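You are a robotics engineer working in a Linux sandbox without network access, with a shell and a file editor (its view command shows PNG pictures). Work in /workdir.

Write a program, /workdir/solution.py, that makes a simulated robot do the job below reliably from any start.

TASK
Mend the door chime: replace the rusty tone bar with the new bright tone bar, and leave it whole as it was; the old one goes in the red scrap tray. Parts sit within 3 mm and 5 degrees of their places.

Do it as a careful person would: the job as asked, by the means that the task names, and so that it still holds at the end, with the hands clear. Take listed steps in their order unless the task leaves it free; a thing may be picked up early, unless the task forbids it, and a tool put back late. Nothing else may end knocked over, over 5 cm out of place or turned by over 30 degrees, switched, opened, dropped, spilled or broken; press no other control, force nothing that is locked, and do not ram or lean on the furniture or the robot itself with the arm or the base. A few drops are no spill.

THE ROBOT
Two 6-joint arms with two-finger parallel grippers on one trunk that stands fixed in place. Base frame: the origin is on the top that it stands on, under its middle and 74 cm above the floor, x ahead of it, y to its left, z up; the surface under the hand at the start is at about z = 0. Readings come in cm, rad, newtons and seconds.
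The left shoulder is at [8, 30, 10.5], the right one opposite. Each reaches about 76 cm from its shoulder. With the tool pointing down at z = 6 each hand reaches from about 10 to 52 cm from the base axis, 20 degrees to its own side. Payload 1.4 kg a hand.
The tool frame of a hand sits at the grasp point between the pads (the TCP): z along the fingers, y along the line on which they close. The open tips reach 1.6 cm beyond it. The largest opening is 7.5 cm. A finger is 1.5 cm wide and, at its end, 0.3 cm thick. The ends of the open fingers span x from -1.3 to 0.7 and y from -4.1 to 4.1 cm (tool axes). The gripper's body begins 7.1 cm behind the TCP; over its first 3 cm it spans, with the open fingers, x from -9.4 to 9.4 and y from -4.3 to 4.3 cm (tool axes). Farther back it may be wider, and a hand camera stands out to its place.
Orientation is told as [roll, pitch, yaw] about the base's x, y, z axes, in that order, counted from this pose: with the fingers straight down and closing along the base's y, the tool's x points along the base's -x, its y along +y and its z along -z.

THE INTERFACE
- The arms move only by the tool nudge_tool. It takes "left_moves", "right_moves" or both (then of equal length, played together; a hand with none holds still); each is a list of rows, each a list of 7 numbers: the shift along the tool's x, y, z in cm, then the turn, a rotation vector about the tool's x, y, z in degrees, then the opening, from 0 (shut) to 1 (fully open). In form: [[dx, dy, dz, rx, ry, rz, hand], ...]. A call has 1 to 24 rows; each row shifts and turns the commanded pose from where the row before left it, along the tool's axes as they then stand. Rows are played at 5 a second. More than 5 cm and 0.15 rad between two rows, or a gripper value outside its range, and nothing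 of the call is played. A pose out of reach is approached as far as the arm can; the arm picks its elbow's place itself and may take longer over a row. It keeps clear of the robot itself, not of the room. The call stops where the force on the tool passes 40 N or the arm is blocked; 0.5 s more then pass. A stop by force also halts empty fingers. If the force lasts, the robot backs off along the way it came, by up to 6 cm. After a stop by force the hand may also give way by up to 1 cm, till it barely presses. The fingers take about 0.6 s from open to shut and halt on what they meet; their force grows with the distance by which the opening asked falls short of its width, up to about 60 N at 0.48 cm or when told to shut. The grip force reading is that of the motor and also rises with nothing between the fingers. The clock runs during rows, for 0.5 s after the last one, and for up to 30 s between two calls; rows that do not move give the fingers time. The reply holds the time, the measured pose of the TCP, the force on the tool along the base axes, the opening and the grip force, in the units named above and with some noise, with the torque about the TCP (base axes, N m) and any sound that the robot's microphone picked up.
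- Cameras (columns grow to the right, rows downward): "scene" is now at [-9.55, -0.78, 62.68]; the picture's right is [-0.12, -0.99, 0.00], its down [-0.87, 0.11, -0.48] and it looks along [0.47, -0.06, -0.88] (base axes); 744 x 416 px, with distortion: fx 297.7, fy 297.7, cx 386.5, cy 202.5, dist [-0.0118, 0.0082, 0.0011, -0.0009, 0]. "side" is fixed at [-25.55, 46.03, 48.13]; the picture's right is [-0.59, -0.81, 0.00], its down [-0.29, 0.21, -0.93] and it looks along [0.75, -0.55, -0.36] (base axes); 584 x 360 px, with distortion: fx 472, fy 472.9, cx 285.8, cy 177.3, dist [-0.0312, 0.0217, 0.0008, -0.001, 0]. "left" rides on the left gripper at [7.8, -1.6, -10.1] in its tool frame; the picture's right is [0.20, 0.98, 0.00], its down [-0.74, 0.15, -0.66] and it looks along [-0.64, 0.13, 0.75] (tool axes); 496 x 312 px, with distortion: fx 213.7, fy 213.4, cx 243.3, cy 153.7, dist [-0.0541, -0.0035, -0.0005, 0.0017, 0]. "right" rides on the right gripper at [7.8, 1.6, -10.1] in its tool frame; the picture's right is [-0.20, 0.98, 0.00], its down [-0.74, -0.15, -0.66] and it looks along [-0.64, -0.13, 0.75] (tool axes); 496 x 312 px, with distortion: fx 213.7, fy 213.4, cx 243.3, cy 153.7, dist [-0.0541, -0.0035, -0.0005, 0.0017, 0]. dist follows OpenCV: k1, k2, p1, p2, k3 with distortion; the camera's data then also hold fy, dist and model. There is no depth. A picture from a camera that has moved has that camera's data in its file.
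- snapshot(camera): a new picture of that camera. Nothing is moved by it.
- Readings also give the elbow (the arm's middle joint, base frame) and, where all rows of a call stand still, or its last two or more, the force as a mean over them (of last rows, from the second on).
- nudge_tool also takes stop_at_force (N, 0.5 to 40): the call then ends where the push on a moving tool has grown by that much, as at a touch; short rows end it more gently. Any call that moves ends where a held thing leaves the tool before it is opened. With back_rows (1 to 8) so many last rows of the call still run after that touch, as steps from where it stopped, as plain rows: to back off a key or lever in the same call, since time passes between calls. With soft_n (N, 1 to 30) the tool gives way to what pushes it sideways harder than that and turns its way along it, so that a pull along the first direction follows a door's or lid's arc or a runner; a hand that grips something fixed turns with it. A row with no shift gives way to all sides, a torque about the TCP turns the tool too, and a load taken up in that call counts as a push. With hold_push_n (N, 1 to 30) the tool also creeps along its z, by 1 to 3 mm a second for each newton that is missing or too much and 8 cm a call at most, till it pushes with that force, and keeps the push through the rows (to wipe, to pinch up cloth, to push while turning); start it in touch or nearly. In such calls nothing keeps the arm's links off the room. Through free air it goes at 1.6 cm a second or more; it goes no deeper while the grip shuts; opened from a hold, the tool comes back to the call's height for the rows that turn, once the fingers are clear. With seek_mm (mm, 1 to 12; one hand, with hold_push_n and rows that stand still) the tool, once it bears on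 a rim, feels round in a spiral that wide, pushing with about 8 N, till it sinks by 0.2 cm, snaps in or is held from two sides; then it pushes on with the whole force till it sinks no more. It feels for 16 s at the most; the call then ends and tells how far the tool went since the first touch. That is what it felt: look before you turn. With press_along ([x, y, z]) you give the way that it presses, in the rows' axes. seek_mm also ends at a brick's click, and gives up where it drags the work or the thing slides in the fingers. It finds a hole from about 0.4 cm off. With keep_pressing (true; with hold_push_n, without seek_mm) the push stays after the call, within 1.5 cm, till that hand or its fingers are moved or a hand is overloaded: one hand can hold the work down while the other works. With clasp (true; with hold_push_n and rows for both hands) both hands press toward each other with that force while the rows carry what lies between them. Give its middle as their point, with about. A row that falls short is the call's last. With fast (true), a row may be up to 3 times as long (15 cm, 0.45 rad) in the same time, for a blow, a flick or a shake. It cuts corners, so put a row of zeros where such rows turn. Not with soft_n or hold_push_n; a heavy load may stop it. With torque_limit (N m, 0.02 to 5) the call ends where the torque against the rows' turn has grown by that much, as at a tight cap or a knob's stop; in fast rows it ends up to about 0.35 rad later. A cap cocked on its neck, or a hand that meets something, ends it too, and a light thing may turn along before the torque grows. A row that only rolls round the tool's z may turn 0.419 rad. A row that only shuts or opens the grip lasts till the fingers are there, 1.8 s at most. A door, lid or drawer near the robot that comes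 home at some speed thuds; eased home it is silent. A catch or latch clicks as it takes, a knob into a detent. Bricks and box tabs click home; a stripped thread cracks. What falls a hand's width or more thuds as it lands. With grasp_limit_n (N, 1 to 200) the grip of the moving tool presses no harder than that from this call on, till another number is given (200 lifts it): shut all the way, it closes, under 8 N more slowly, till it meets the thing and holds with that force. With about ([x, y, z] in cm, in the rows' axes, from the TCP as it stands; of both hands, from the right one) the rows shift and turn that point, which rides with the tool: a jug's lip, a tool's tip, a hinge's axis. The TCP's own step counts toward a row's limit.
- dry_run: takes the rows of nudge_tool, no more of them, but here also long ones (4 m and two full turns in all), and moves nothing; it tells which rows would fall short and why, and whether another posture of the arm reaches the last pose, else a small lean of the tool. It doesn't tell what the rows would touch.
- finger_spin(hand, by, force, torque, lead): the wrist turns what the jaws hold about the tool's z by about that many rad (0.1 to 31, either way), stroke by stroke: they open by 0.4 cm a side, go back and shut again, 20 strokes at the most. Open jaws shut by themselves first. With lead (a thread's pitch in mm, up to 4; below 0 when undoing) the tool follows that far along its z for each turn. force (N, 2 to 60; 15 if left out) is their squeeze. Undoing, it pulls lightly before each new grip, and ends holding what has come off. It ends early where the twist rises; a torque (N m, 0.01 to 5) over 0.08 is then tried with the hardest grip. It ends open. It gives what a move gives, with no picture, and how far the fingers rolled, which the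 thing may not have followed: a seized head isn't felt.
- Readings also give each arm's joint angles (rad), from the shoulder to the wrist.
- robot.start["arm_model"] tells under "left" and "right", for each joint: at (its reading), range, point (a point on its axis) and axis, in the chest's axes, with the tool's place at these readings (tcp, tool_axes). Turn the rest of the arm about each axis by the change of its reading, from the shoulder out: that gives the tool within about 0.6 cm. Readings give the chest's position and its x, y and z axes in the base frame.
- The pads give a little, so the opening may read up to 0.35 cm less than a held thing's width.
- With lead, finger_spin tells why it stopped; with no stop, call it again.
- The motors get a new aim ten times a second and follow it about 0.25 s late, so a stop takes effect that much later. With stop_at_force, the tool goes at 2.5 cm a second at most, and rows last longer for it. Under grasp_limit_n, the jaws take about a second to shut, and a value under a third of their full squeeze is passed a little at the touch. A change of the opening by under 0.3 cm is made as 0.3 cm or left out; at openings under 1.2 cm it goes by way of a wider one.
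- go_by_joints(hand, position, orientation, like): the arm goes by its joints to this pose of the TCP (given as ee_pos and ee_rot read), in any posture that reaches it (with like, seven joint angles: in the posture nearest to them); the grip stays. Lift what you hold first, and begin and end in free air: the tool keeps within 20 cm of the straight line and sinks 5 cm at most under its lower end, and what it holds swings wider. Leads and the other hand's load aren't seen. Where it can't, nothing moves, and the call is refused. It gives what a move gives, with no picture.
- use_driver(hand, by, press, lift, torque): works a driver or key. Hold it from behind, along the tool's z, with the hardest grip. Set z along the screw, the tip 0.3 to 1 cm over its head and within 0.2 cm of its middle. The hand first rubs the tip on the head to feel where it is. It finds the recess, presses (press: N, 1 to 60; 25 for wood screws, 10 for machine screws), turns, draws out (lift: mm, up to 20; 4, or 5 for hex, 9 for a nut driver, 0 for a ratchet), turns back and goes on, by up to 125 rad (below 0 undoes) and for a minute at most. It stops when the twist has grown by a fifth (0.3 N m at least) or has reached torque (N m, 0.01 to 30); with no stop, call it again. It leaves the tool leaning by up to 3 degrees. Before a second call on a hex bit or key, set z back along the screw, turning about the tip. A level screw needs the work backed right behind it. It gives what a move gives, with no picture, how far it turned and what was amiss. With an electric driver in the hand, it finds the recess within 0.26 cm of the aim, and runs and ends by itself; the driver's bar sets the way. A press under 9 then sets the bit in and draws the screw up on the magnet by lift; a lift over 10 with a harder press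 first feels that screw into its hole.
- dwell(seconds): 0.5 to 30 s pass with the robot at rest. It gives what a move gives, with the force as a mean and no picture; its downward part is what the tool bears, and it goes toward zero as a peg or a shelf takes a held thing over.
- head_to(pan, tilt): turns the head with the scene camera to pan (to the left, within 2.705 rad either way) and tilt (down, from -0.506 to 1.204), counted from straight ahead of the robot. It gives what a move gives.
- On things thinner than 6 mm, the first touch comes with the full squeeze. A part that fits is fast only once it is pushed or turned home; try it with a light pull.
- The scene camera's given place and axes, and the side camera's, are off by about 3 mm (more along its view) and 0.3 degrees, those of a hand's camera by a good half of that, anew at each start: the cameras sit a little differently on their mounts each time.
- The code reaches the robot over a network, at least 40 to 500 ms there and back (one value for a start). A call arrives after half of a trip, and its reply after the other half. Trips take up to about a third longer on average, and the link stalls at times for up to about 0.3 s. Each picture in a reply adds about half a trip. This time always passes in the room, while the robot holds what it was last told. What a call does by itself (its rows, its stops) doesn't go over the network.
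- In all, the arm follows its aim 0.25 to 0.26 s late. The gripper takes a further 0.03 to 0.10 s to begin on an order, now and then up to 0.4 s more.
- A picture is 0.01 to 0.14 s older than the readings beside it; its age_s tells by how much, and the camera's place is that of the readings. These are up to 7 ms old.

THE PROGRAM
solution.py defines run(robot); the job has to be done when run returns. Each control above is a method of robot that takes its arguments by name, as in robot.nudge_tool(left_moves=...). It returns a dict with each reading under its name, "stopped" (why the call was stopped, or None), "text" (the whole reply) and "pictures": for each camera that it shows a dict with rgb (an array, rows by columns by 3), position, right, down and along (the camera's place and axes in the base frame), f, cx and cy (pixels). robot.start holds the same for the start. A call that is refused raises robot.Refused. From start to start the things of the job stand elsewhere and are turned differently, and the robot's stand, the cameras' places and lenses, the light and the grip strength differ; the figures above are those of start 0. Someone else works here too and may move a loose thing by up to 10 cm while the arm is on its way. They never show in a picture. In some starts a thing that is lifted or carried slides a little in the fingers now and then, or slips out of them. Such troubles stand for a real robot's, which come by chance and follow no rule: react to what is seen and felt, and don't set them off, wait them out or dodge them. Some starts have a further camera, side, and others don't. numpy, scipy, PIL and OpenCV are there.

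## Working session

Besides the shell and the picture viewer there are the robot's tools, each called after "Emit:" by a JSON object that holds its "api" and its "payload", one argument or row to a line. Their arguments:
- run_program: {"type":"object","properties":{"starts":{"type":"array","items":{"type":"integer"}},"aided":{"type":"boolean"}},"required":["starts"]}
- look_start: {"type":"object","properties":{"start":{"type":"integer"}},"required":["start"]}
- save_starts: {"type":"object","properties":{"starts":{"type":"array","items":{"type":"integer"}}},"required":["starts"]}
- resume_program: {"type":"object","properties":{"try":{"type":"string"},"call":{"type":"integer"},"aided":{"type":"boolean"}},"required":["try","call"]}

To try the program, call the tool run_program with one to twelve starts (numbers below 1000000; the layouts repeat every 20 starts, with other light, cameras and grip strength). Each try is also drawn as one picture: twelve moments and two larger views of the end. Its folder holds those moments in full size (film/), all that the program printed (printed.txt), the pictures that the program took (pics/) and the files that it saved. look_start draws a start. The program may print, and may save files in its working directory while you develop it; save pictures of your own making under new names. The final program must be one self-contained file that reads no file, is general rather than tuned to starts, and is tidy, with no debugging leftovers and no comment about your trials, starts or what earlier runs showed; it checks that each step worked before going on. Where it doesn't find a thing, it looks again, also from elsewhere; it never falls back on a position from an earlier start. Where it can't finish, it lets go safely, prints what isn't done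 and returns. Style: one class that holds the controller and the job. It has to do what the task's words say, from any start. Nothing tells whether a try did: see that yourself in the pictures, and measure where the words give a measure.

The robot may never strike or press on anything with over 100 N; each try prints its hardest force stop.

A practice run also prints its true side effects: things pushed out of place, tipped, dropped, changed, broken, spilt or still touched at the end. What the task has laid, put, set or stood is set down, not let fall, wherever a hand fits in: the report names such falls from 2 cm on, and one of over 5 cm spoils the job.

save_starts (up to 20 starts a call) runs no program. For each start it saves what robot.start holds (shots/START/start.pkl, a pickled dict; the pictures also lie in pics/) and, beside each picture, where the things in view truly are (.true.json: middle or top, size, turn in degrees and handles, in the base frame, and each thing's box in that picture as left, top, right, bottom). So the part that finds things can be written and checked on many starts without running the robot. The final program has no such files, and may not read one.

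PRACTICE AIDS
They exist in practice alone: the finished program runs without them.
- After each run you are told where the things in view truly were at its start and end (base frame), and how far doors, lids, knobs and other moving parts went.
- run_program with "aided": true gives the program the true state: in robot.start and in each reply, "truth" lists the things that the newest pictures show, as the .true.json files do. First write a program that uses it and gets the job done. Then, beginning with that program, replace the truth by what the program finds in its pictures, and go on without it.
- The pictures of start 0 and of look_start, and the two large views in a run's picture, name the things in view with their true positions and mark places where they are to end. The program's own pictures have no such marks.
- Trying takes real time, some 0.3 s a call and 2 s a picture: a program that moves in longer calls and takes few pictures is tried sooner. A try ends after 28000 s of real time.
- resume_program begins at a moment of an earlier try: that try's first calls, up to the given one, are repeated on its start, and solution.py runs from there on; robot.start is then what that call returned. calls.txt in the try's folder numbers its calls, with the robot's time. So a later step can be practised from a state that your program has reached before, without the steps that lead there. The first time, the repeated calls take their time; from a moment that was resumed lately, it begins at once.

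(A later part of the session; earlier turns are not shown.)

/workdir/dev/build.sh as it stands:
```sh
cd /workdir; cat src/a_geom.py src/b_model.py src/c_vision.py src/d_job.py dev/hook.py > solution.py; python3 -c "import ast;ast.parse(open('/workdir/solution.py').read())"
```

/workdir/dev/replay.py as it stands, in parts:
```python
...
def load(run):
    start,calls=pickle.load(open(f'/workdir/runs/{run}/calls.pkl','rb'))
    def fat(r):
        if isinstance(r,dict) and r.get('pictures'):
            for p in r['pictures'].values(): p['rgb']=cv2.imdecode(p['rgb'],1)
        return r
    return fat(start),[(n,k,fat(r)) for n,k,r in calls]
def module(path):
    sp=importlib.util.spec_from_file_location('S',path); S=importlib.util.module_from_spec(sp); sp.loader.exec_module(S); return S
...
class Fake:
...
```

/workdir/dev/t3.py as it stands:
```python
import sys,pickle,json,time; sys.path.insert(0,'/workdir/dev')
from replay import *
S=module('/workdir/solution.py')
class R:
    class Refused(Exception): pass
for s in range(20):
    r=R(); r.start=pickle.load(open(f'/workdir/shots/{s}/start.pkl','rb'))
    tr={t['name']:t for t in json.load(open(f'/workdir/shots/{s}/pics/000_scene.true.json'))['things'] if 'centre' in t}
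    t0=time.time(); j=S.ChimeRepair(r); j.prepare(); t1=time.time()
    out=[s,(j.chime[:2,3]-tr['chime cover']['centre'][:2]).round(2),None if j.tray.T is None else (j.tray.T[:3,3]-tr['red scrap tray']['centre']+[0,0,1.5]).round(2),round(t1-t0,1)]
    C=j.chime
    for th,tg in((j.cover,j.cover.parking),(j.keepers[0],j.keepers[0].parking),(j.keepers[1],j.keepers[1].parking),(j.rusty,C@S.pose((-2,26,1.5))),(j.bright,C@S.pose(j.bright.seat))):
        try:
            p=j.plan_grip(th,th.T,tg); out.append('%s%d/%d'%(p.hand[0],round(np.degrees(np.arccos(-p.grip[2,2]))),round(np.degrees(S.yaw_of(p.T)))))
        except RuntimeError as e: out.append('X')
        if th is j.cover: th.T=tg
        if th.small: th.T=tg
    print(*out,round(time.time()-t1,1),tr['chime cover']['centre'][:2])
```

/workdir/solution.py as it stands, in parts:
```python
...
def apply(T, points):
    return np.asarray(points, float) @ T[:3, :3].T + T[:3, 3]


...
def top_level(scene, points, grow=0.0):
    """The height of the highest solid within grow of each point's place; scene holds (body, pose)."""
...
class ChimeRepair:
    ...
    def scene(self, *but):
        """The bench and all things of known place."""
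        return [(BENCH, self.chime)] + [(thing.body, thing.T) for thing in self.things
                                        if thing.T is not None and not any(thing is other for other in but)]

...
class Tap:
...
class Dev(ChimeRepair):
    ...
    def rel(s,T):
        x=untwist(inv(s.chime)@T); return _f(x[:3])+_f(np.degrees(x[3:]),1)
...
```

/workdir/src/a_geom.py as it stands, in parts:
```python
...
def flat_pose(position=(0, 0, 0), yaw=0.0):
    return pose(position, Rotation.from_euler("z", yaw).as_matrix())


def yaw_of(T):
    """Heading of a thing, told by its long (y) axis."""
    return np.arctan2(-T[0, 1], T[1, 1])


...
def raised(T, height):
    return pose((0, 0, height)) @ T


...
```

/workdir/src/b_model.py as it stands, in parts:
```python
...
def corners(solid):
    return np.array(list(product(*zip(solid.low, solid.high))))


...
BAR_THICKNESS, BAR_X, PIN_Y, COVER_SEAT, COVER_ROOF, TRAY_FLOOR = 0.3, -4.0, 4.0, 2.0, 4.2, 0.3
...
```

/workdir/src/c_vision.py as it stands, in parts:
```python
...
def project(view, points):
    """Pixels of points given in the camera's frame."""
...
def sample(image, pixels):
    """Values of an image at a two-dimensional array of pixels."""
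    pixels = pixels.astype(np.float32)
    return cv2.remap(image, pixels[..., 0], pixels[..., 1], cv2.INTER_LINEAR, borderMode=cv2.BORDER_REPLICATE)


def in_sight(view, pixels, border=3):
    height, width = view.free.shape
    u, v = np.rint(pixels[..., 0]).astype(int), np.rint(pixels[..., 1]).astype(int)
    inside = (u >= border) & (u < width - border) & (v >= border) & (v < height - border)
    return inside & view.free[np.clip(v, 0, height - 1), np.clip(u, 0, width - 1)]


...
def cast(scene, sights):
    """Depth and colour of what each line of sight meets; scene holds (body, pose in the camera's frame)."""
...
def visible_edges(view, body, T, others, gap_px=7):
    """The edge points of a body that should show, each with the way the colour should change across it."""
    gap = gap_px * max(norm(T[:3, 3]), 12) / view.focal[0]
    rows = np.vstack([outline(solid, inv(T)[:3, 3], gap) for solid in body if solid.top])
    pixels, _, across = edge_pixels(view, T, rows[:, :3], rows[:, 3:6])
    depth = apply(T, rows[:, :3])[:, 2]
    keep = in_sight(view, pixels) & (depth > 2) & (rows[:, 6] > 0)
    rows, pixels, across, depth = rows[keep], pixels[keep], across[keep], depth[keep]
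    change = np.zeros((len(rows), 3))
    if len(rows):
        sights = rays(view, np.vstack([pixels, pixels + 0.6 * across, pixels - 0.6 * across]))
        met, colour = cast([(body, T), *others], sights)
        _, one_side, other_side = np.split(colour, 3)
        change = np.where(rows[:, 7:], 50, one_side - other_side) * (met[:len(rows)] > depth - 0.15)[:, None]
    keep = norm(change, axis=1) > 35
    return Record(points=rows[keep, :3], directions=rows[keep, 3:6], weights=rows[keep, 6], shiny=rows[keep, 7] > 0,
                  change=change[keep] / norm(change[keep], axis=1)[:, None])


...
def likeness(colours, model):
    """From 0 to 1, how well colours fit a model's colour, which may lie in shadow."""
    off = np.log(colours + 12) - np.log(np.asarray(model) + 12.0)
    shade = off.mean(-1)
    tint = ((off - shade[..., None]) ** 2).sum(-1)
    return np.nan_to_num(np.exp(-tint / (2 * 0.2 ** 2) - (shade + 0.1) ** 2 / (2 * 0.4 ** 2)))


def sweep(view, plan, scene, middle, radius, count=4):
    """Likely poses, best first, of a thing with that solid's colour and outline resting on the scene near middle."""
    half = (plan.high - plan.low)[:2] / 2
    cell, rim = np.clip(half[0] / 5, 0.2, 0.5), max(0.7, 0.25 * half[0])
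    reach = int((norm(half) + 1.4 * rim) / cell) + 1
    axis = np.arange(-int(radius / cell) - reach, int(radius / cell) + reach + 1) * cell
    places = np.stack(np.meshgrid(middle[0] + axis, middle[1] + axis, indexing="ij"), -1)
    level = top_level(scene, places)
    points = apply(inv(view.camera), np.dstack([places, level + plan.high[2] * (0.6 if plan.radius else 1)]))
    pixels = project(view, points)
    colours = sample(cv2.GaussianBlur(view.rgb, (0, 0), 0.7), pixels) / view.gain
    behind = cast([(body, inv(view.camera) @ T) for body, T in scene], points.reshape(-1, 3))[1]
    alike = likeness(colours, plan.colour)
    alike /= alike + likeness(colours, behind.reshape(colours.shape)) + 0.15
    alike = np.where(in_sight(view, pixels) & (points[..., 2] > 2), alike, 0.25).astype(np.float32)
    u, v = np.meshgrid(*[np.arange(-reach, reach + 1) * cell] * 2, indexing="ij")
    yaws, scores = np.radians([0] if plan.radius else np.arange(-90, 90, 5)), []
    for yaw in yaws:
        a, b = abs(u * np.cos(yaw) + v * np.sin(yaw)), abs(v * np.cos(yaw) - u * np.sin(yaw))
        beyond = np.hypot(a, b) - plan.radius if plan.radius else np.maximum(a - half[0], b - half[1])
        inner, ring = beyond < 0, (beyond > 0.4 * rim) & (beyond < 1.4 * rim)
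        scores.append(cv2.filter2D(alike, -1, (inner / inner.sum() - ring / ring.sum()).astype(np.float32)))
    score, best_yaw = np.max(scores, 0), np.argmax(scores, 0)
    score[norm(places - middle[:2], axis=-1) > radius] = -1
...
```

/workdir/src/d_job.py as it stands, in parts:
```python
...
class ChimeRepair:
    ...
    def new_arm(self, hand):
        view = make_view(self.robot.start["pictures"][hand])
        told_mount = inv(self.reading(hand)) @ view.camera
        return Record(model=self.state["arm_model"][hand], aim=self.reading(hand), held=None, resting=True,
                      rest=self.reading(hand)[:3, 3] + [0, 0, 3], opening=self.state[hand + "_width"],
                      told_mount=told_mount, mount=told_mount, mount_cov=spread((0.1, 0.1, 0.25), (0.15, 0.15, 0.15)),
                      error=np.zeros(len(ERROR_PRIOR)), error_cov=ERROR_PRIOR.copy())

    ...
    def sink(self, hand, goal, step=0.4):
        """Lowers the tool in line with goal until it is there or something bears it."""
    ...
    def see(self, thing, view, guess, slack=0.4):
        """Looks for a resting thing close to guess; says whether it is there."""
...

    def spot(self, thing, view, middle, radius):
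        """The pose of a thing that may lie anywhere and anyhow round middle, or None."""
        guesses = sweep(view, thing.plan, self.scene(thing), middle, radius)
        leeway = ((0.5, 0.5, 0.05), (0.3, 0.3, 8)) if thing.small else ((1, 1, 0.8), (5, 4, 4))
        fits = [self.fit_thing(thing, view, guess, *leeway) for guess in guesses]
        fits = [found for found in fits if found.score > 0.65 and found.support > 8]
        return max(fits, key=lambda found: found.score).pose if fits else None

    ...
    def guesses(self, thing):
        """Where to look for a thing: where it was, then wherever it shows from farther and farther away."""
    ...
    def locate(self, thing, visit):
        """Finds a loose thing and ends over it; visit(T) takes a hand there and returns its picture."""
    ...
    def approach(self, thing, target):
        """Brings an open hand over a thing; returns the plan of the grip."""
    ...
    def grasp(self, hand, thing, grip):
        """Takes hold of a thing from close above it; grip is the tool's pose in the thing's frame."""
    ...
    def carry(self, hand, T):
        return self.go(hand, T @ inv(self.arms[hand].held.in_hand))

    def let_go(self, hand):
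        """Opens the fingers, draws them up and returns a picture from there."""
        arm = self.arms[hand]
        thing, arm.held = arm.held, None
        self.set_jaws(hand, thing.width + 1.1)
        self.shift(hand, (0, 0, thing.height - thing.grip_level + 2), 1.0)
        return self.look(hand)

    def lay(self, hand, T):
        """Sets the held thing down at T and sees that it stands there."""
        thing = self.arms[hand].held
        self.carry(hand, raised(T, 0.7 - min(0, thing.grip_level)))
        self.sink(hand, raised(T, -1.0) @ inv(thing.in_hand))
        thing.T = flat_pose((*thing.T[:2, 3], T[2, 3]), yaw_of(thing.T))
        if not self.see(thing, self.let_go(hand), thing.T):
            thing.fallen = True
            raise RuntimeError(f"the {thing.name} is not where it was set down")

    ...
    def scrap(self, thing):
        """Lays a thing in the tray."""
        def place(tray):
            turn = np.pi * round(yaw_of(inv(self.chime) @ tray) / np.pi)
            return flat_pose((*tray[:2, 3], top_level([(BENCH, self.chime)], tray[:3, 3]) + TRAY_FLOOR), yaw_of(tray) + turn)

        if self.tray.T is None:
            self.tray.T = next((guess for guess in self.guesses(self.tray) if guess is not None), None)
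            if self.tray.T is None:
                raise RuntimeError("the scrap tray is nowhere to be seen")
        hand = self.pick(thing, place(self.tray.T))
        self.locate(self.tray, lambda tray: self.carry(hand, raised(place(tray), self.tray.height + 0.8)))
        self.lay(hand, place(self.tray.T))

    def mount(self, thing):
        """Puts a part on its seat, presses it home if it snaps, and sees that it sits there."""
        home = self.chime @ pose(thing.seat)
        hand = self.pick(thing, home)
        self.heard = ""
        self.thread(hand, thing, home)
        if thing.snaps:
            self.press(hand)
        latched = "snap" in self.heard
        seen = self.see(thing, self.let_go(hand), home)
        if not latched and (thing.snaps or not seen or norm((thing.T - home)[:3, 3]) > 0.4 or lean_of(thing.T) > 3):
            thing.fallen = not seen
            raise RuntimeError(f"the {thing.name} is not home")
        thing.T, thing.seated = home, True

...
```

View /tmp/a.png

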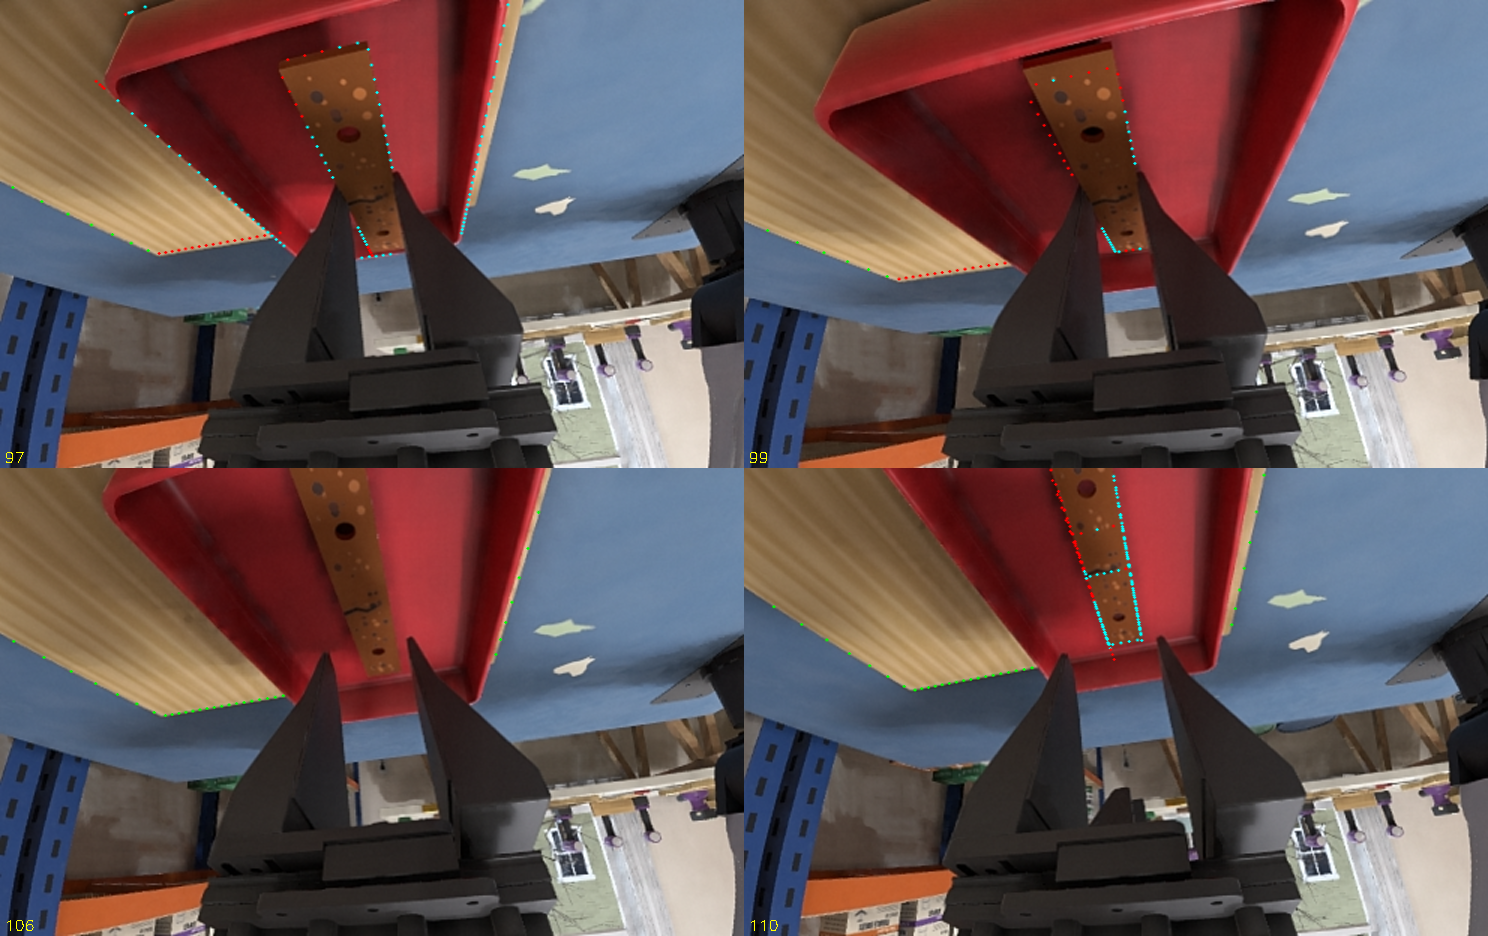

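```bash
cd /workdir && python3 - <<'E'
import sys; sys.path.insert(0,'dev')
from replay import *
st,calls=load('010_start20')
for n in (96,98,102,108,109,116):
    name,kw,r=calls[n-1]
    rows=np.array(kw['right_moves']); print(n,name,len(rows),rows[:,:6].sum(0).round(1)); print('   ',r['text'][:600].replace('\n',' | '))
st,calls=load('010_start26')
for n in (99,):
    name,kw,r=calls[n-1]
    rows=np.array(kw['right_moves']); print(n,name,len(rows)); print(rows[:8].round(2)); print('   ',r['text'][:900].replace('\n',' | '))
print(np.array(st['arm_model']['right']['range']))
E
```

```text
96 nudge_tool 20 [-23.3  -1.6  10.8   0.9  -1.3   0.6]
    t: 98.9 | left_ee_pos: [39.45, 29.62, 12.05] | left_ee_rot: [-0.005, 0.021, 0.0] | left_contact_force: [-0.1, -0.3, -0.2] | left_torque: [0.04, 0.02, -0.01] | left_width: 7.49 | left_finger_force: 0.0 | left_joint angles: [0.007, 0.438, 0.0, 1.311, 1.414, 1.566, 0.007] | left_elbow: [19.21, 29.91, 34.41] | right_ee_pos: [36.61, 12.28, 6.7] | right_ee_rot: [-0.065, -0.433, 1.623] | right_contact_force: [-1.1, -1.4, -0.1] | right_torque: [-0.01, 0.02, 0.01] | right_width: 2.08 | right_finger_force: 59.2 | right_joint angles: [0.923, 0.822, 0.0, 0.911, 1.03, 1.349, -0.642] | right_elbow: [18.91, -13.0, 28.49] | right joints allow
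98 nudge_tool 4 [ 0.3 -0.7  3.   0.   1.1  0.1]
    t: 100.5 | left_ee_pos: [39.45, 29.62, 12.05] | left_ee_rot: [-0.005, 0.021, 0.0] | left_contact_force: [0.0, 1.0, -0.4] | left_torque: [-0.02, 0.0, -0.01] | left_width: 7.49 | left_finger_force: 0.2 | left_joint angles: [0.007, 0.438, 0.0, 1.311, 1.414, 1.566, 0.007] | left_elbow: [19.21, 29.91, 34.41] | right_ee_pos: [37.5, 13.3, 4.21] | right_ee_rot: [-0.067, -0.419, 1.621] | right_contact_force: [0.3, 1.1, -1.1] | right_torque: [-0.05, -0.02, 0.0] | right_width: 2.08 | right_finger_force: 59.7 | right_joint angles: [0.925, 0.911, 0.0, 0.845, 1.014, 1.36, -0.642] | right_elbow: [19.79, -11.69, 26.7] | right joints allow a t
102 nudge_tool 1 [ 0.2  0.1  0.3 -0.   0.   0. ]
    t: 103.1 | left_ee_pos: [39.45, 29.62, 12.05] | left_ee_rot: [-0.005, 0.021, 0.0] | left_contact_force: [-0.2, -0.1, -0.1] | left_torque: [-0.02, -0.04, 0.01] | left_width: 7.49 | left_finger_force: 0.1 | left_joint angles: [0.007, 0.438, 0.0, 1.311, 1.414, 1.566, 0.007] | left_elbow: [19.21, 29.91, 34.41] | right_ee_pos: [37.56, 13.6, 4.07] | right_ee_rot: [-0.08, -0.431, 1.621] | right_contact_force: [-0.9, -1.8, 4.2] | right_torque: [-0.04, 0.08, 0.01] | right_width: 2.08 | right_finger_force: 59.9 | right_joint angles: [0.929, 0.901, 0.0, 0.874, 0.977, 1.363, -0.635] | right_elbow: [19.6, -11.8, 26.91] | right joints allow
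108 nudge_tool 5 [-1.6 -0.4 -3.9  0.3 -0.6  0.1]
    t: 109.0 | left_ee_pos: [39.45, 29.62, 12.05] | left_ee_rot: [-0.005, 0.021, 0.0] | left_contact_force: [0.6, 0.1, 0.1] | left_torque: [-0.01, 0.0, 0.0] | left_width: 7.49 | left_finger_force: 0.0 | left_joint angles: [0.007, 0.438, 0.0, 1.311, 1.414, 1.566, 0.007] | left_elbow: [19.21, 29.91, 34.41] | right_ee_pos: [37.56, 13.22, 10.98] | right_ee_rot: [-0.08, -0.433, 1.621] | right_contact_force: [-0.9, 0.6, -0.3] | right_torque: [0.02, 0.02, 0.0] | right_width: 4.39 | right_finger_force: 0.1 | right_joint angles: [0.923, 1.059, 0.0, 0.288, 1.405, 1.361, -0.639] | right_elbow: [21.12, -10.0, 23.4] | right joints allow a turn
109 nudge_tool 2 [ 1.4  0.3  3.7 -0.3 -0.8 -0. ]
    t: 110.5 | left_ee_pos: [39.45, 29.61, 12.05] | left_ee_rot: [-0.005, 0.021, 0.0] | left_contact_force: [0.9, 0.2, 0.2] | left_torque: [0.0, -0.03, 0.02] | left_width: 7.49 | left_finger_force: 0.0 | left_joint angles: [0.007, 0.438, 0.0, 1.311, 1.414, 1.566, 0.007] | left_elbow: [19.21, 29.91, 34.41] | right_ee_pos: [37.7, 13.41, 9.29] | right_ee_rot: [-0.072, -0.426, 1.616] | right_contact_force: [0.5, 0.5, 0.7] | right_torque: [-0.02, 0.02, -0.02] | right_width: 3.8 | right_finger_force: 0.1 | right_joint angles: [0.923, 1.004, 0.0, 0.468, 1.292, 1.36, -0.639] | right_elbow: [20.61, -10.6, 24.7] | right hand out of reach, a
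116 nudge_tool 20 [-39.2   1.8  19.4   3.2 -16.7   1.5]
    t: 129.0 | left_ee_pos: [39.16, 29.62, 14.49] | left_ee_rot: [-0.049, -0.153, -1.59] | left_contact_force: [-0.9, 0.4, -0.7] | left_torque: [-0.02, -0.01, 0.0] | left_width: 7.49 | left_finger_force: 0.1 | left_joint angles: [0.065, 0.279, 0.0, 1.408, 1.496, 1.415, -1.534] | left_elbow: [15.19, 29.39, 35.92] | right_ee_pos: [37.31, 13.32, 7.82] | right_ee_rot: [-0.077, -0.435, 1.618] | right_contact_force: [-0.5, -1.4, -0.9] | right_torque: [-0.01, 0.0, 0.03] | right_width: 3.8 | right_finger_force: 0.0 | right_joint angles: [0.929, 0.906, 0.0, 0.717, 1.131, 1.361, -0.634] | right_elbow: [19.61, -11.82, 26.81] | right joints a
99 nudge_tool 20
[[ 0.    0.3  -0.44 -0.35  0.33  0.14  0.  ]
 [-1.35 -0.04  0.38  0.    0.04  0.02  0.  ]
 [-1.4  -0.03  0.22  0.01  0.04  0.02  0.  ]
 [-1.42 -0.02  0.13  0.01  0.03  0.02  0.  ]
 [-1.36 -0.04  0.38  0.02  0.03  0.02  0.  ]
 [-1.3  -0.05  0.58  0.02  0.03  0.02  0.  ]
 [-1.36 -0.04  0.38  0.02  0.02  0.02  0.  ]
 [-1.36 -0.04  0.37  0.02  0.02  0.02  0.  ]]
    t: 102.2 | left_ee_pos: [39.43, 29.69, 11.85] | left_ee_rot: [-0.004, 0.025, 0.002] | left_contact_force: [0.2, 1.4, 0.7] | left_torque: [0.01, -0.03, -0.01] | left_width: 7.5 | left_finger_force: 0.2 | left_joint angles: [0.005, 0.438, 0.0, 1.319, 1.408, 1.567, 0.009] | left_elbow: [19.19, 29.9, 34.4] | right_ee_pos: [30.29, -5.8, 7.38] | right_ee_rot: [0.061, -0.271, 1.518] | right_contact_force: [-0.7, -1.5, -0.8] | right_torque: [-0.02, 0.0, 0.06] | right_width: 0.0 | right_finger_force: 39.3 | right_joint angles: [0.757, 0.26, 0.0, 1.716, 1.009, 1.34, -0.75] | right_elbow: [12.4, -23.99, 36.01] | right joints allow a turn about the tool's z of: [2.967, -1.222] | chest position: [0.01, 0.0, 10.5] | chest axes: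 [[1.0, 0.0, 0.0], [0.0, 1.0, 0.0], [0.0, 0.0, 1.0]] | head pan, tilt: [0.01, 0.799] | stopped in row 7 (right hand): the held thing left the tool; the commanded pose is now the measured one
[[-2.58309  3.01942]
 [-1.53589  2.05949]
 [ 0.       0.     ]
 [ 0.03491  3.05433]
 [-1.53589  1.53589]
 [ 0.03491  3.10669]
 [-2.05949  2.05949]]
```

```bash
cd /workdir && python3 - <<'E'
p='src/c_vision.py'; s=open(p).read()
s=s.replace('''def sweep(view, plan, scene, middle, radius, count=4):''','''def colour_share(view, colour, points, scene):
    """For each point, from 0 to 1: how much the picture shows that colour there rather than the scene's."""
    points = apply(inv(view.camera), points)
    pixels = project(view, points)
    colours = sample(cv2.GaussianBlur(view.rgb, (0, 0), 0.7), pixels) / view.gain
    behind = cast([(body, inv(view.camera) @ T) for body, T in scene], points.reshape(-1, 3))[1]
    alike = likeness(colours, colour)
    alike /= alike + likeness(colours, behind.reshape(colours.shape)) + 0.15
    return np.where(in_sight(view, pixels) & (points[..., 2] > 2), alike, np.nan)


def sweep(view, plan, scene, middle, radius, count=4):''')
old=s[s.index('    points = apply(inv(view.camera), np.dstack([places'):s.index('    u, v = np.meshgrid(*[np.arange(-reach')]
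s=s.replace(old,'''    points = np.dstack([places, level + plan.high[2] * (0.6 if plan.radius else 1)])
    alike = np.nan_to_num(colour_share(view, plan.colour, points, scene), nan=0.25).astype(np.float32)
''')
open(p,'w').write(s)
E
sh dev/build.sh
cat > dev/t5.py <<'E'
import sys; sys.path.insert(0,'/workdir/dev')
from replay import *
N=module('/workdir/solution.py')
for run in sys.argv[1:]:
    S=module(f'/workdir/runs/{run}/solution.py'); tap=S.Tap(Fake(run,175)); out=[]
    class D(S.Dev):
        def note(s,kind,*a):
            if kind=='see' and a[0].name=='rusty bar' and (a[2].score>0.6 or s.robot.n<135 and a[2].support==0):
                t,v,f=a; T=v.camera@f.T
                g=np.stack(np.meshgrid([-.5,.5],np.linspace(-.9,.9,13)),-1)*t.plan.high[:2]
                P=N.apply(T,np.dstack([g,np.full(g.shape[:2],t.plan.high[2])]))
                sh=N.colour_share(v,t.plan.colour,P,s.scene(t))
                sunk=(N.top_level(s.scene(t),P)-P[...,2]).max()
                print(run[-2:],s.robot.n,'sc %.2f sup %2.0f'%(f.score,f.support),s.rel(T),'share %.2f n %d sunk %.2f'%(np.nanmean(sh),np.isfinite(sh).sum(),sunk))
    job=D(tap)
    try: job.run()
    except End: pass
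E
python3 dev/t5.py 010_start20 010_start26 2>&1 | grep -v "^The\|Warn" | cut -c1-120 | head -90
```

```text
20 97 sc 0.71 sup 24 [-2.92 25.15 5.29][1.1 0.2 -0.1] share 0.81 n 24 sunk -3.68
20 106 sc 0.00 sup  0 [-1.90 26.29 1.50][0.0 0.0 -0.4] share 0.78 n 26 sunk 0.13
20 110 sc 0.64 sup 21 [-1.84 26.95 2.02][-1.7 -0.0 -0.9] share 0.71 n 24 sunk -0.21
20 110 sc 0.64 sup 24 [-1.87 25.23 1.91][2.2 -0.1 -0.7] share 0.78 n 21 sunk -0.04
20 110 sc 0.65 sup 17 [-1.79 30.61 1.89][-0.5 -0.0 -0.7] share 0.50 n 26 sunk 2.48
20 113 sc 0.61 sup 17 [-1.89 27.66 3.07][-4.5 0.3 -0.8] share 0.75 n 26 sunk -0.96
20 115 sc 1.00 sup 14 [-2.09 25.88 1.87][-0.7 -0.4 -1.1] share 0.83 n 26 sunk -0.16
20 115 sc 0.77 sup 10 [-2.25 24.12 2.06][0.1 -0.4 -0.4] share 0.77 n 26 sunk 2.18
20 115 sc 0.85 sup  7 [-2.13 29.34 1.96][0.1 -0.0 0.1] share 0.65 n 26 sunk -0.31
20 115 sc 1.00 sup  6 [17.77 -39.76 -0.03][0.8 0.6 80.1] share 0.52 n 26 sunk -0.17
20 117 sc 0.72 sup 23 [-1.88 27.38 2.30][-7.6 0.1 -1.1] share 0.73 n 26 sunk 0.13
20 117 sc 0.62 sup 15 [-1.81 30.23 1.82][0.2 0.0 -0.8] share 0.55 n 26 sunk -0.16
20 117 sc 0.63 sup 17 [-2.03 18.27 2.93][-0.1 -0.9 -0.8] share 0.81 n 10 sunk -1.28
20 122 sc 0.78 sup 24 [-2.11 26.25 2.63][1.7 -1.3 -0.2] share 0.82 n 26 sunk -0.80
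20 122 sc 0.81 sup 22 [-2.09 28.93 2.65][-1.1 -1.0 -0.9] share 0.71 n 24 sunk -0.91
20 122 sc 0.67 sup 13 [-1.99 32.99 2.43][-1.3 -1.0 -0.8] share 0.67 n 16 sunk -0.76
20 127 sc 0.91 sup  6 [3.98 -2.75 3.66][1.0 0.5 -0.2] share 0.39 n 10 sunk 1.36
20 129 sc 0.77 sup 19 [4.09 3.08 3.36][-0.1 0.6 0.2] share 0.32 n 26 sunk 1.64
20 129 sc 0.83 sup 24 [6.89 -1.97 2.89][0.2 5.4 0.1] share 0.00 n 26 sunk -1.21
20 134 sc 0.72 sup 22 [-1.88 23.70 2.37][2.8 0.0 -0.9] share 0.70 n 26 sunk -0.49
20 134 sc 0.73 sup 21 [-1.91 22.21 2.15][-0.3 0.3 -0.9] share 0.59 n 26 sunk 2.06
20 134 sc 0.62 sup 21 [-1.81 27.24 2.80][-4.2 -0.0 -0.6] share 0.83 n 24 sunk -0.72
20 137 sc 0.73 sup 25 [-1.88 25.86 1.80][-0.2 -0.1 -0.7] share 0.77 n 26 sunk -0.15
20 137 sc 0.61 sup 23 [-1.91 23.48 1.92][-1.6 0.0 -0.8] share 0.70 n 26 sunk -0.12
20 137 sc 0.77 sup 19 [-1.83 30.21 1.84][-0.4 -0.2 -0.7] share 0.54 n 26 sunk -0.17
20 137 sc 0.84 sup 13 [-1.81 33.13 1.86][0.3 0.1 -0.6] share 0.38 n 26 sunk -0.20
20 140 sc 0.66 sup 23 [-1.63 25.43 2.19][6.4 0.0 -0.1] share 0.77 n 26 sunk 0.12
20 140 sc 0.77 sup 13 [-1.64 22.55 2.06][1.3 0.0 -0.8] share 0.56 n 26 sunk -0.34
20 140 sc 0.64 sup 24 [-1.64 26.30 2.36][3.3 0.1 -0.6] share 0.77 n 26 sunk -0.37
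20 147 sc 1.00 sup  9 [5.20 -1.31 2.28][0.0 0.1 0.0] share 0.28 n 23 sunk 2.72
20 149 sc 0.63 sup 24 [4.11 1.81 3.88][-3.8 0.6 1.9] share 0.25 n 26 sunk 1.26
20 152 sc 1.00 sup 21 [-2.07 26.04 2.02][0.5 -0.5 -0.3] share 0.84 n 23 sunk -0.33
20 152 sc 0.71 sup 20 [-2.20 28.90 2.29][-1.0 -0.3 -1.4] share 0.67 n 26 sunk -0.56
20 152 sc 0.88 sup 14 [-2.18 22.67 2.12][0.6 -0.9 -0.3] share 0.84 n 15 sunk -0.44
20 152 sc 0.61 sup 13 [-2.02 32.92 2.06][-0.2 -0.4 -0.7] share 0.49 n 22 sunk -0.42
20 154 sc 0.66 sup 18 [-1.60 33.17 2.53][-1.3 -0.3 -0.9] share 0.79 n 12 sunk -0.87
20 156 sc 0.66 sup 24 [-1.58 25.91 1.95][1.6 0.5 -0.5] share 0.77 n 26 sunk -0.14
20 156 sc 0.65 sup 25 [-1.61 26.33 2.39][3.2 0.7 -0.6] share 0.77 n 26 sunk -0.41
20 163 sc 0.69 sup 31 [-1.90 26.29 2.29][-5.9 -0.3 -1.0] share 0.79 n 26 sunk -0.02
20 163 sc 0.65 sup 24 [-2.00 21.01 2.98][4.7 0.1 -0.7] share 0.80 n 15 sunk 1.50
20 166 sc 0.64 sup 27 [-1.71 28.59 3.36][-6.1 0.2 0.2] share 0.79 n 21 sunk 1.62
20 168 sc 0.76 sup 22 [-1.89 26.41 1.98][-0.9 -0.2 -0.5] share 0.83 n 26 sunk -0.25
20 168 sc 0.70 sup 15 [-1.92 22.77 2.05][0.3 0.0 -0.7] share 0.63 n 26 sunk -0.40
20 168 sc 0.68 sup 18 [-1.91 27.87 2.95][-4.5 -0.1 -0.8] share 0.77 n 26 sunk -0.84
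20 172 sc 1.00 sup 14 [-2.09 25.89 1.87][-0.6 -0.7 -0.9] share 0.84 n 26 sunk -0.17
20 172 sc 0.72 sup 10 [-2.21 23.35 2.02][0.2 -0.4 -0.2] share 0.73 n 26 sunk -0.37
20 172 sc 0.82 sup  7 [-2.11 29.19 1.95][0.2 -0.0 0.0] share 0.66 n 26 sunk -0.29
20 174 sc 0.64 sup 26 [-1.88 25.79 1.92][-0.6 -0.7 -0.8] share 0.82 n 24 sunk -0.21
20 174 sc 0.60 sup 26 [-1.91 25.18 2.09][0.9 -0.1 -0.4] share 0.82 n 22 sunk -0.36
20 174 sc 0.62 sup 18 [-1.84 30.38 1.96][0.7 -0.0 -0.4] share 0.57 n 26 sunk -0.26
20 174 sc 0.74 sup 28 [-2.02 20.92 3.21][3.1 0.2 -0.6] share 0.83 n 16 sunk 1.19
26 103 sc 0.94 sup 47 [-3.93 6.18 4.22][-19.0 -1.1 1.2] share 0.85 n 26 sunk -0.62
26 103 sc 0.94 sup 47 [-3.92 5.70 4.41][-17.5 -0.4 1.3] share 0.84 n 25 sunk -0.96
26 105 sc 1.00 sup 46 [-3.92 6.24 4.14][-18.9 0.2 1.0] share 0.86 n 26 sunk -0.55
26 105 sc 0.88 sup 39 [-3.90 5.43 4.41][-14.0 0.2 1.9] share 0.79 n 26 sunk -1.22
26 105 sc 0.63 sup 27 [-3.98 9.27 3.19][-4.2 0.2 1.8] share 0.62 n 26 sunk -0.98
26 105 sc 0.63 sup 20 [-3.16 -0.04 3.56][3.9 0.0 6.6] share 0.76 n 14 sunk 0.92
26 107 sc 0.98 sup 45 [-3.90 6.19 4.21][-19.1 0.3 0.8] share 0.86 n 26 sunk -0.60
26 109 sc 1.00 sup 51 [-3.92 6.25 4.22][-19.2 0.3 0.8] share 0.85 n 26 sunk -0.60
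26 114 sc 0.98 sup 55 [-3.93 6.24 4.24][-19.2 0.3 0.7] share 0.84 n 26 sunk -0.62
26 117 sc 0.75 sup 27 [-2.46 25.15 5.52][-0.3 -0.4 -0.5] share 0.85 n 23 sunk -3.65
26 131 sc 0.61 sup 14 [-1.76 32.80 1.72][0.1 0.4 -0.7] share 0.47 n 26 sunk -0.36
26 136 sc 1.00 sup 16 [-1.94 25.63 1.64][0.1 -0.8 -0.8] share 0.85 n 26 sunk -0.28
26 136 sc 0.79 sup 11 [-2.03 23.55 1.74][0.5 -0.6 -0.5] share 0.78 n 26 sunk 2.37
26 136 sc 0.62 sup  8 [-1.94 29.26 1.72][0.5 -0.6 -0.5] share 0.65 n 26 sunk 2.17
26 136 sc 0.75 sup  6 [15.21 -39.57 -0.39][0.7 0.3 84.8] share 0.60 n 26 sunk 0.16
26 138 sc 0.63 sup 30 [-1.94 25.65 2.37][-5.7 -0.0 -0.7] share 0.83 n 26 sunk -0.42
26 138 sc 0.62 sup 13 [-1.82 33.46 1.72][-3.7 0.0 -1.1] share 0.39 n 26 sunk -0.38
26 141 sc 0.92 sup 12 [-1.65 25.62 1.75][-0.7 0.3 -1.5] share 0.81 n 22 sunk -0.33
26 141 sc 0.71 sup  7 [-1.76 22.78 1.45][-1.2 0.0 -1.0] share 0.67 n 24 sunk 2.49
26 141 sc 0.71 sup  9 [-1.52 28.85 2.19][-4.0 0.1 -1.1] share 0.71 n 20 sunk -0.49
26 141 sc 0.81 sup 14 [3.89 27.54 1.22][2.0 0.0 -1.7] share 0.32 n 26 sunk 3.04
26 144 sc 0.70 sup 33 [-1.92 25.99 2.38][-7.6 0.1 -0.9] share 0.83 n 26 sunk -0.23
26 144 sc 0.65 sup 15 [-1.80 32.81 1.61][-0.8 0.1 -1.2] share 0.49 n 26 sunk -0.25
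26 147 sc 0.66 sup 28 [-1.47 28.94 3.96][-2.9 -0.1 -0.9] share 0.79 n 21 sunk -2.35
26 151 sc 0.70 sup 19 [-2.04 28.59 2.51][-0.8 -1.4 -1.2] share 0.78 n 23 sunk -1.08
26 151 sc 0.61 sup 11 [-1.87 32.69 2.06][-1.0 -0.9 -0.8] share 0.73 n 15 sunk -0.68
26 157 sc 1.00 sup  5 [4.09 -2.64 3.67][1.2 0.2 -0.6] share 0.40 n 8 sunk 1.37
26 159 sc 0.68 sup 12 [3.89 3.08 3.89][-0.1 0.0 0.2] share 0.36 n 26 sunk 1.11
26 159 sc 0.84 sup 15 [3.92 -2.34 3.84][0.3 -0.1 0.2] share 0.37 n 26 sunk 1.17
26 159 sc 0.68 sup 13 [4.05 5.90 3.35][-2.3 0.0 -0.5] share 0.31 n 26 sunk 1.57
26 161 sc 0.95 sup 20 [3.94 -2.34 3.84][0.3 -0.1 -0.1] share 0.28 n 25 sunk 1.17
26 163 sc 0.89 sup 25 [3.93 -2.16 3.86][0.2 -0.1 -0.0] share 0.41 n 26 sunk 1.15
26 170 sc 0.85 sup 26 [3.93 -2.18 3.86][0.2 -0.1 0.2] share 0.41 n 26 sunk 1.15
```

```bash
cd /workdir && python3 - <<'E'
p='src/c_vision.py'; s=open(p).read()
s=s.replace('''        change = np.where(rows[:, 7:], 50, one_side - other_side) * (met[:len(rows)] > depth - 0.15)[:, None]
''','''        change, grey = one_side - other_side, one_side + other_side
        hue = change - grey * ((change * grey).sum(1) / (grey * grey).sum(1))[:, None]
        change = np.where((norm(hue, axis=1) > np.maximum(0.65 * norm(change, axis=1), 35))[:, None], hue, change)
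        change = np.where(rows[:, 7:], 50, change) * (met[:len(rows)] > depth - 0.15)[:, None]
''')
open(p,'w').write(s)
p='src/d_job.py'; s=open(p).read()
s=s.replace('''    def spot(self, thing, view, middle, radius):''','''    def plausible(self, thing, view, T):
        """Whether a thing at T lies inside nothing else; the rusty bar must also differ in colour from the brass."""
        across, along = np.meshgrid((-0.6, 0.6), np.linspace(-0.8, 0.8, 13))
        top = apply(T, np.dstack([across, along, np.ones_like(along)]) * thing.plan.high)
        sunk = top_level(self.scene(thing), top) - top[..., 2] + thing.plan.high[2] - thing.grip_level
        share = colour_share(view, thing.plan.colour, top, self.scene(thing))
        return sunk.max() < 1.0 and (thing is not self.rusty or np.nansum(share) > 0.62 * np.isfinite(share).sum())

    def spot(self, thing, view, middle, radius):''')
s=s.replace('''        fits = [found for found in fits if found.score > 0.65 and found.support > 8]
''','''        fits = [one for one in fits if one.score > 0.65 and one.support > 8 and self.plausible(thing, view, one.pose)]
''')
s=s.replace('''        self.carry(hand, raised(T, 0.7 - min(0, thing.grip_level)))
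        self.sink(hand, raised(T, -1.0) @ inv(thing.in_hand))
        thing.T = flat_pose((*thing.T[:2, 3], T[2, 3]), yaw_of(thing.T))
        if not self.see(thing, self.let_go(hand), thing.T):
''','''        self.carry(hand, raised(T, 0.7 - 2 * min(0, thing.grip_level)))
        self.sink(hand, raised(T, -1.0) @ inv(thing.in_hand))
        thing.T = flat_pose((*thing.T[:2, 3], T[2, 3]), yaw_of(thing.T))
        view = self.let_go(hand)
        if not (self.see(thing, view, thing.T) or thing is self.rusty and self.plausible(thing, view, thing.T)):
''')
old=s[s.index('        def place(tray):'):s.index('    def mount(self, thing):')]
s=s.replace(old,'''        def place(tray):
            turn = np.pi * round(yaw_of(inv(self.chime) @ tray) / np.pi)
            return flat_pose(apply(tray, (0, 0, TRAY_FLOOR)), yaw_of(tray) + turn)

        if self.tray.T is None:
            self.tray.T = next((guess for guess in self.guesses(self.tray) if guess is not None), None)
            if self.tray.T is None:
                raise RuntimeError("the scrap tray is nowhere to be seen")
        plan = self.approach(thing, place(self.tray.T))
        if (abs(apply(inv(self.tray.T) @ thing.T, corners(thing.plan))) < (5.5, 8.5, 2.2)).all():
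            return
        self.grasp(plan.hand, thing, plan.grip)
        self.locate(self.tray, lambda tray: self.carry(plan.hand, raised(place(tray), self.tray.height + 0.8)))
        self.lay(plan.hand, place(self.tray.T))

''')
open(p,'w').write(s)
E
sh dev/build.sh; python3 dev/t3.py 2>&1 | tail -22 | cut -c1-150
```

```text
0 [ 0.16 -0.04] [ 0.38  0.05 -0.18] 0.6 r5/0 r5/0 r5/0 r25/0 r5/0 0.4 [39.4, -13.0]
1 [0.45 0.07] [ 0.35 -0.12 -0.04] 0.6 r5/0 r5/0 r5/0 r20/0 r5/0 0.4 [34.4, -13.0]
2 [-0.11  0.14] [ 0.01  0.14 -0.37] 0.6 r5/0 r5/0 r5/0 r10/0 r5/0 0.4 [34.4, -18.0]
3 [0.01 0.21] [-0.25  0.12 -0.02] 0.6 r5/0 r5/0 r5/0 r25/0 r5/0 0.4 [39.4, -13.0]
4 [0.15 0.16] [ 0.47  0.35 -0.31] 0.6 r5/0 r5/0 r5/0 r20/0 r5/0 0.4 [34.4, -13.0]
5 [-0.66  0.1 ] [-0.51  0.14 -0.26] 0.6 r5/0 r5/0 r5/0 r20/0 r5/0 0.4 [34.4, -13.0]
6 [0.36 0.08] [ 0.77  0.22 -0.59] 0.6 r5/0 r5/0 r5/0 r20/0 r5/0 0.4 [34.4, -13.0]
7 [-0.23 -0.18] [-0.99 -0.59  0.53] 0.6 r5/0 r5/0 r5/0 r10/0 r5/0 0.4 [34.4, -18.0]
8 [ 0.48 -0.12] [ 0.19 -0.19  0.18] 0.6 r10/0 r20/0 r15/0 l10/0 r5/0 0.7 [39.4, -3.0]
9 [-0.29  0.03] [-0.38 -0.02 -0.22] 0.6 r5/0 r5/0 r5/0 r20/0 r5/0 0.4 [34.4, -13.0]
10 [0.29 0.31] [-0.11  0.03  0.03] 0.6 r5/0 r5/0 r5/0 r20/0 r5/0 0.4 [34.4, -13.0]
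11 [0.69 0.17] [ 1.04  0.17 -0.42] 0.6 r5/0 r5/0 r5/0 r10/0 r5/0 0.4 [34.4, -18.0]
12 [-0.53  0.  ] [-0.66 -0.26  0.  ] 0.6 r5/0 r10/0 r5/0 r35/0 r5/0 0.6 [39.4, -8.0]
13 [-0.26 -0.49] [ 0.05 -0.4  -0.2 ] 0.6 r5/0 r5/0 r5/0 r20/0 r5/0 0.4 [34.4, -13.0]
14 [0.26 0.21] [ 0.24  0.12 -0.12] 0.6 r5/0 r10/0 r5/0 r35/0 r5/0 0.6 [39.4, -8.0]
15 [0.71 0.69] [ 0.87  0.85 -0.52] 0.6 r5/0 r5/0 r5/0 r20/0 r5/0 0.4 [34.4, -13.0]
16 [0.79 0.15] [ 1.25  0.33 -0.56] 0.7 r5/0 r5/0 r5/0 r20/0 r5/0 0.4 [34.4, -13.0]
17 [ 0.41 -0.04] [ 0.93  0.21 -0.66] 0.6 r5/0 r5/0 r5/0 r20/0 r5/0 0.4 [34.4, -13.0]
18 [0.06 0.15] [ 0.06  0.14 -0.35] 0.6 r5/0 r5/0 r5/0 r20/0 r5/0 0.4 [34.4, -13.0]
19 [ 0.42 -0.32] [ 0.17 -0.53  0.08] 0.6 r5/0 r5/0 r5/0 r20/0 r5/0 0.4 [34.4, -13.0]
```

Emit:
{"api": "run_program", "payload": {
  "starts": [20,26,28,32]
}}

```text
start 20: the program ran to its end; ended at 310 s after 326 calls; force stops 0; side effects: none; picture: runs/011_start20/film.png
truly, at the start (base frame, cm): bright tone bar middle [36.9, -38.5, 2.2], turned -90.0 degrees; chime cover middle [39.4, -13.0, 4.8], turned -90.0 degrees; red scrap tray top [37.4, 13.0, 1.5], turned -90.0 degrees; chime test plate middle [39.4, -13.0, 3.1], turned -90.0 degrees; red scrap tray middle [37.4, 13.0, 2.7], turned -90.0 degrees; chime repair board middle [43.4, -13.0, 1.0], turned -90.0 degrees; door chime leaflet middle [67.9, -13.4, 13.3], turned -88.0 degrees; orange crew t-shirt middle [49.1, -61.1, 4.6], its own corners (two of the hem, then the upper outer ends) [[53.4, -51.3, 0.2], [51.5, -54.5, 0.2], [45.1, -51.5, 3.1], [46.5, -51.6, 0.4]], the middle of its top edge [47.0, -67.0, 7.9], 12% lying open
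truly, at the end (base frame, cm): bright tone bar middle [35.3, -13.0, 3.8], turned -90.0 degrees; chime cover middle [39.4, -13.0, 4.8], turned -90.0 degrees; rusty tone bar middle [37.4, 13.2, 1.8], turned -90.0 degrees; red scrap tray top [37.4, 13.0, 1.5], turned -90.0 degrees; red scrap tray middle [37.4, 13.0, 2.7], turned -90.0 degrees; chime test plate middle [39.4, -13.0, 3.1], turned -90.0 degrees; chime repair board middle [43.4, -13.0, 1.0], turned -90.0 degrees; door chime leaflet middle [67.9, -13.4, 13.3], turned -88.0 degrees; orange crew t-shirt middle [49.1, -61.1, 4.6], its own corners (two of the hem, then the upper outer ends) [[53.4, -51.3, 0.2], [51.5, -54.5, 0.2], [45.1, -51.5, 3.1], [46.5, -51.6, 0.4]], the middle of its top edge [47.0, -67.0, 7.9], 12% lying open
The keeper is no longer in its place.
The cover is not home.
The chime is mended.

start 26: the program ran to its end; ended at 455 s after 471 calls; force stops 0; side effects: none; picture: runs/011_start26/film.png
truly, at the start (base frame, cm): bright tone bar middle [31.9, -38.5, 2.2], turned -90.0 degrees; chime cover middle [34.4, -13.0, 4.8], turned -90.0 degrees; red scrap tray top [32.4, 13.0, 1.5], turned -90.0 degrees; chime test plate middle [34.4, -13.0, 3.1], turned -90.0 degrees; chime repair board middle [38.4, -13.0, 1.0], turned -90.0 degrees; red scrap tray middle [32.4, 13.0, 2.7], turned -90.0 degrees; door chime leaflet middle [63.0, -12.0, 13.3], turned -92.0 degrees; orange crew t-shirt middle [44.1, -61.1, 4.6], its own corners (two of the hem, then the upper outer ends) [[48.4, -51.3, 0.2], [46.5, -54.5, 0.2], [40.1, -51.5, 3.1], [41.5, -51.6, 0.4]], the middle of its top edge [42.0, -67.0, 7.9], 12% lying open
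truly, at the end (base frame, cm): bright tone bar middle [30.4, -12.9, 3.8], turned -90.0 degrees; chime cover middle [34.4, -13.0, 4.8], turned -90.0 degrees; rusty tone bar middle [32.5, 13.0, 1.8], turned -90.0 degrees; red scrap tray top [32.4, 13.0, 1.5], turned -90.0 degrees; red scrap tray middle [32.4, 13.0, 2.7], turned -90.0 degrees; chime test plate middle [34.4, -13.0, 3.1], turned -90.0 degrees; chime repair board middle [38.4, -13.0, 1.0], turned -90.0 degrees; door chime leaflet middle [63.0, -12.0, 13.3], turned -92.0 degrees; orange crew t-shirt middle [44.1, -61.1, 4.6], its own corners (two of the hem, then the upper outer ends) [[48.4, -51.3, 0.2], [46.5, -54.5, 0.2], [40.1, -51.5, 3.1], [41.5, -51.6, 0.4]], the middle of its top edge [42.0, -67.0, 7.9], 12% lying open
The keeper is no longer in its place.
The cover is not home.
The cover is not home.
The cover is not home.
The cover is not home.
The chime is mended.

start 28: the program ran to its end; ended at 160 s after 149 calls; force stops 0; side effects: none; picture: runs/011_start28/film.png
truly, at the start (base frame, cm): bright tone bar middle [36.9, -28.5, 2.2], turned -90.0 degrees; chime cover middle [39.4, -3.0, 4.8], turned -90.0 degrees; red scrap tray top [37.4, 23.0, 1.5], turned -90.0 degrees; red scrap tray middle [37.4, 23.0, 2.7], turned -90.0 degrees; orange crew t-shirt middle [49.1, -51.1, 4.6], its own corners (two of the hem, then the upper outer ends) [[53.4, -41.3, 0.2], [51.5, -44.5, 0.2], [45.1, -41.5, 3.1], [46.5, -41.6, 0.4]], the middle of its top edge [47.0, -57.0, 7.9], 12% lying open; chime test plate middle [39.4, -3.0, 3.1], turned -90.0 degrees; chime repair board middle [43.4, -3.0, 1.0], turned -90.0 degrees; door chime leaflet middle [67.7, -1.0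, 13.3], turned -89.0 degrees
truly, at the end (base frame, cm): brass tone bar middle [43.4, -3.0, 3.8], turned -90.0 degrees; bright tone bar middle [36.9, -28.5, 2.2], turned -90.0 degrees; rubber keeper middle [43.4, 1.0, 4.7], turned -90.0 degrees; rubber keeper middle [43.4, -7.0, 4.7], turned -90.0 degrees; rubber keeper middle [39.8, 5.1, 3.4], turned -89.0 degrees; rubber keeper middle [39.5, 2.4, 3.4], turned -90.0 degrees; chime cover middle [21.4, -5.9, 2.8], turned -90.0 degrees; rusty tone bar middle [36.1, 7.9, 3.1], turned -87.0 degrees; red scrap tray top [37.4, 23.0, 1.5], turned -90.0 degrees; red scrap tray middle [37.4, 23.0, 2.7], turned -90.0 degrees; chime test plate middle [39.4, -3.0, 3.1], turned -90.0 degrees; chime repair board middle [43.4, -3.0, 1.0], turned -90.0 degrees; orange crew t-shirt middle [49.1, -51.1, 4.6], its own corners (two of the hem, then the upper outer ends) [[53.4, -41.3, 0.2], [51.5, -44.5, 0.2], [45.1, -41.5, 3.1], [46.5, -41.6, 0.4]], the middle of its top edge [47.0, -57.0, 7.9], 12% lying open; door chime leaflet middle [67.7, -1.0, 13.3], turned -89.0 degrees
The rusty bar slipped out of the fingers.
The rusty bar is no longer in its place.
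The rusty bar is no longer in its place.
The rusty bar is no longer in its place.
The rusty bar is no longer in its place.
Not done: put the rusty bar in the tray, put the bright bar on, put a keeper on, put a keeper on, put the cover on.

start 32: the program ran to its end; ended at 335 s after 343 calls; force stops 0; side effects: none; picture: runs/011_start32/film.png
truly, at the start (base frame, cm): bright tone bar middle [36.9, -33.5, 2.2], turned -90.0 degrees; chime cover middle [39.4, -8.0, 4.8], turned -90.0 degrees; red scrap tray top [37.4, 18.0, 1.5], turned -90.0 degrees; red scrap tray middle [37.4, 18.0, 2.7], turned -90.0 degrees; chime test plate middle [39.4, -8.0, 3.1], turned -90.0 degrees; chime repair board middle [43.4, -8.0, 1.0], turned -90.0 degrees; orange crew t-shirt middle [49.1, -56.1, 4.6], its own corners (two of the hem, then the upper outer ends) [[53.4, -46.3, 0.2], [51.5, -49.5, 0.2], [45.1, -46.5, 3.1], [46.5, -46.6, 0.4]], the middle of its top edge [47.0, -62.0, 7.9], 12% lying open; door chime leaflet middle [67.3, -8.0, 13.3], turned -90.0 degrees
truly, at the end (base frame, cm): brass tone bar middle [43.4, -8.0, 3.8], turned -90.0 degrees; bright tone bar middle [35.3, -8.0, 3.8], turned -90.0 degrees; rubber keeper middle [43.3, -4.0, 4.7], turned -90.0 degrees; rubber keeper middle [35.3, -4.0, 4.7], turned -90.0 degrees; rubber keeper middle [35.4, -12.0, 4.7], turned -90.0 degrees; chime cover middle [39.4, -8.0, 4.8], turned -90.0 degrees; rusty tone bar middle [37.5, 18.1, 1.8], turned -90.0 degrees; red scrap tray top [37.4, 18.0, 1.5], turned -90.0 degrees; red scrap tray middle [37.4, 18.0, 2.7], turned -90.0 degrees; chime test plate middle [39.4, -8.0, 3.1], turned -90.0 degrees; chime repair board middle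 [43.4, -8.0, 1.0], turned -90.0 degrees; orange crew t-shirt middle [49.1, -56.1, 4.6], its own corners (two of the hem, then the upper outer ends) [[53.4, -46.3, 0.2], [51.5, -49.5, 0.2], [45.1, -46.5, 3.1], [46.5, -46.6, 0.4]], the middle of its top edge [47.0, -62.0, 7.9], 12% lying open; door chime leaflet middle [67.3, -8.0, 13.3], turned -90.0 degrees
The cover is not home.
The cover is not home.
The chime is mended.
```

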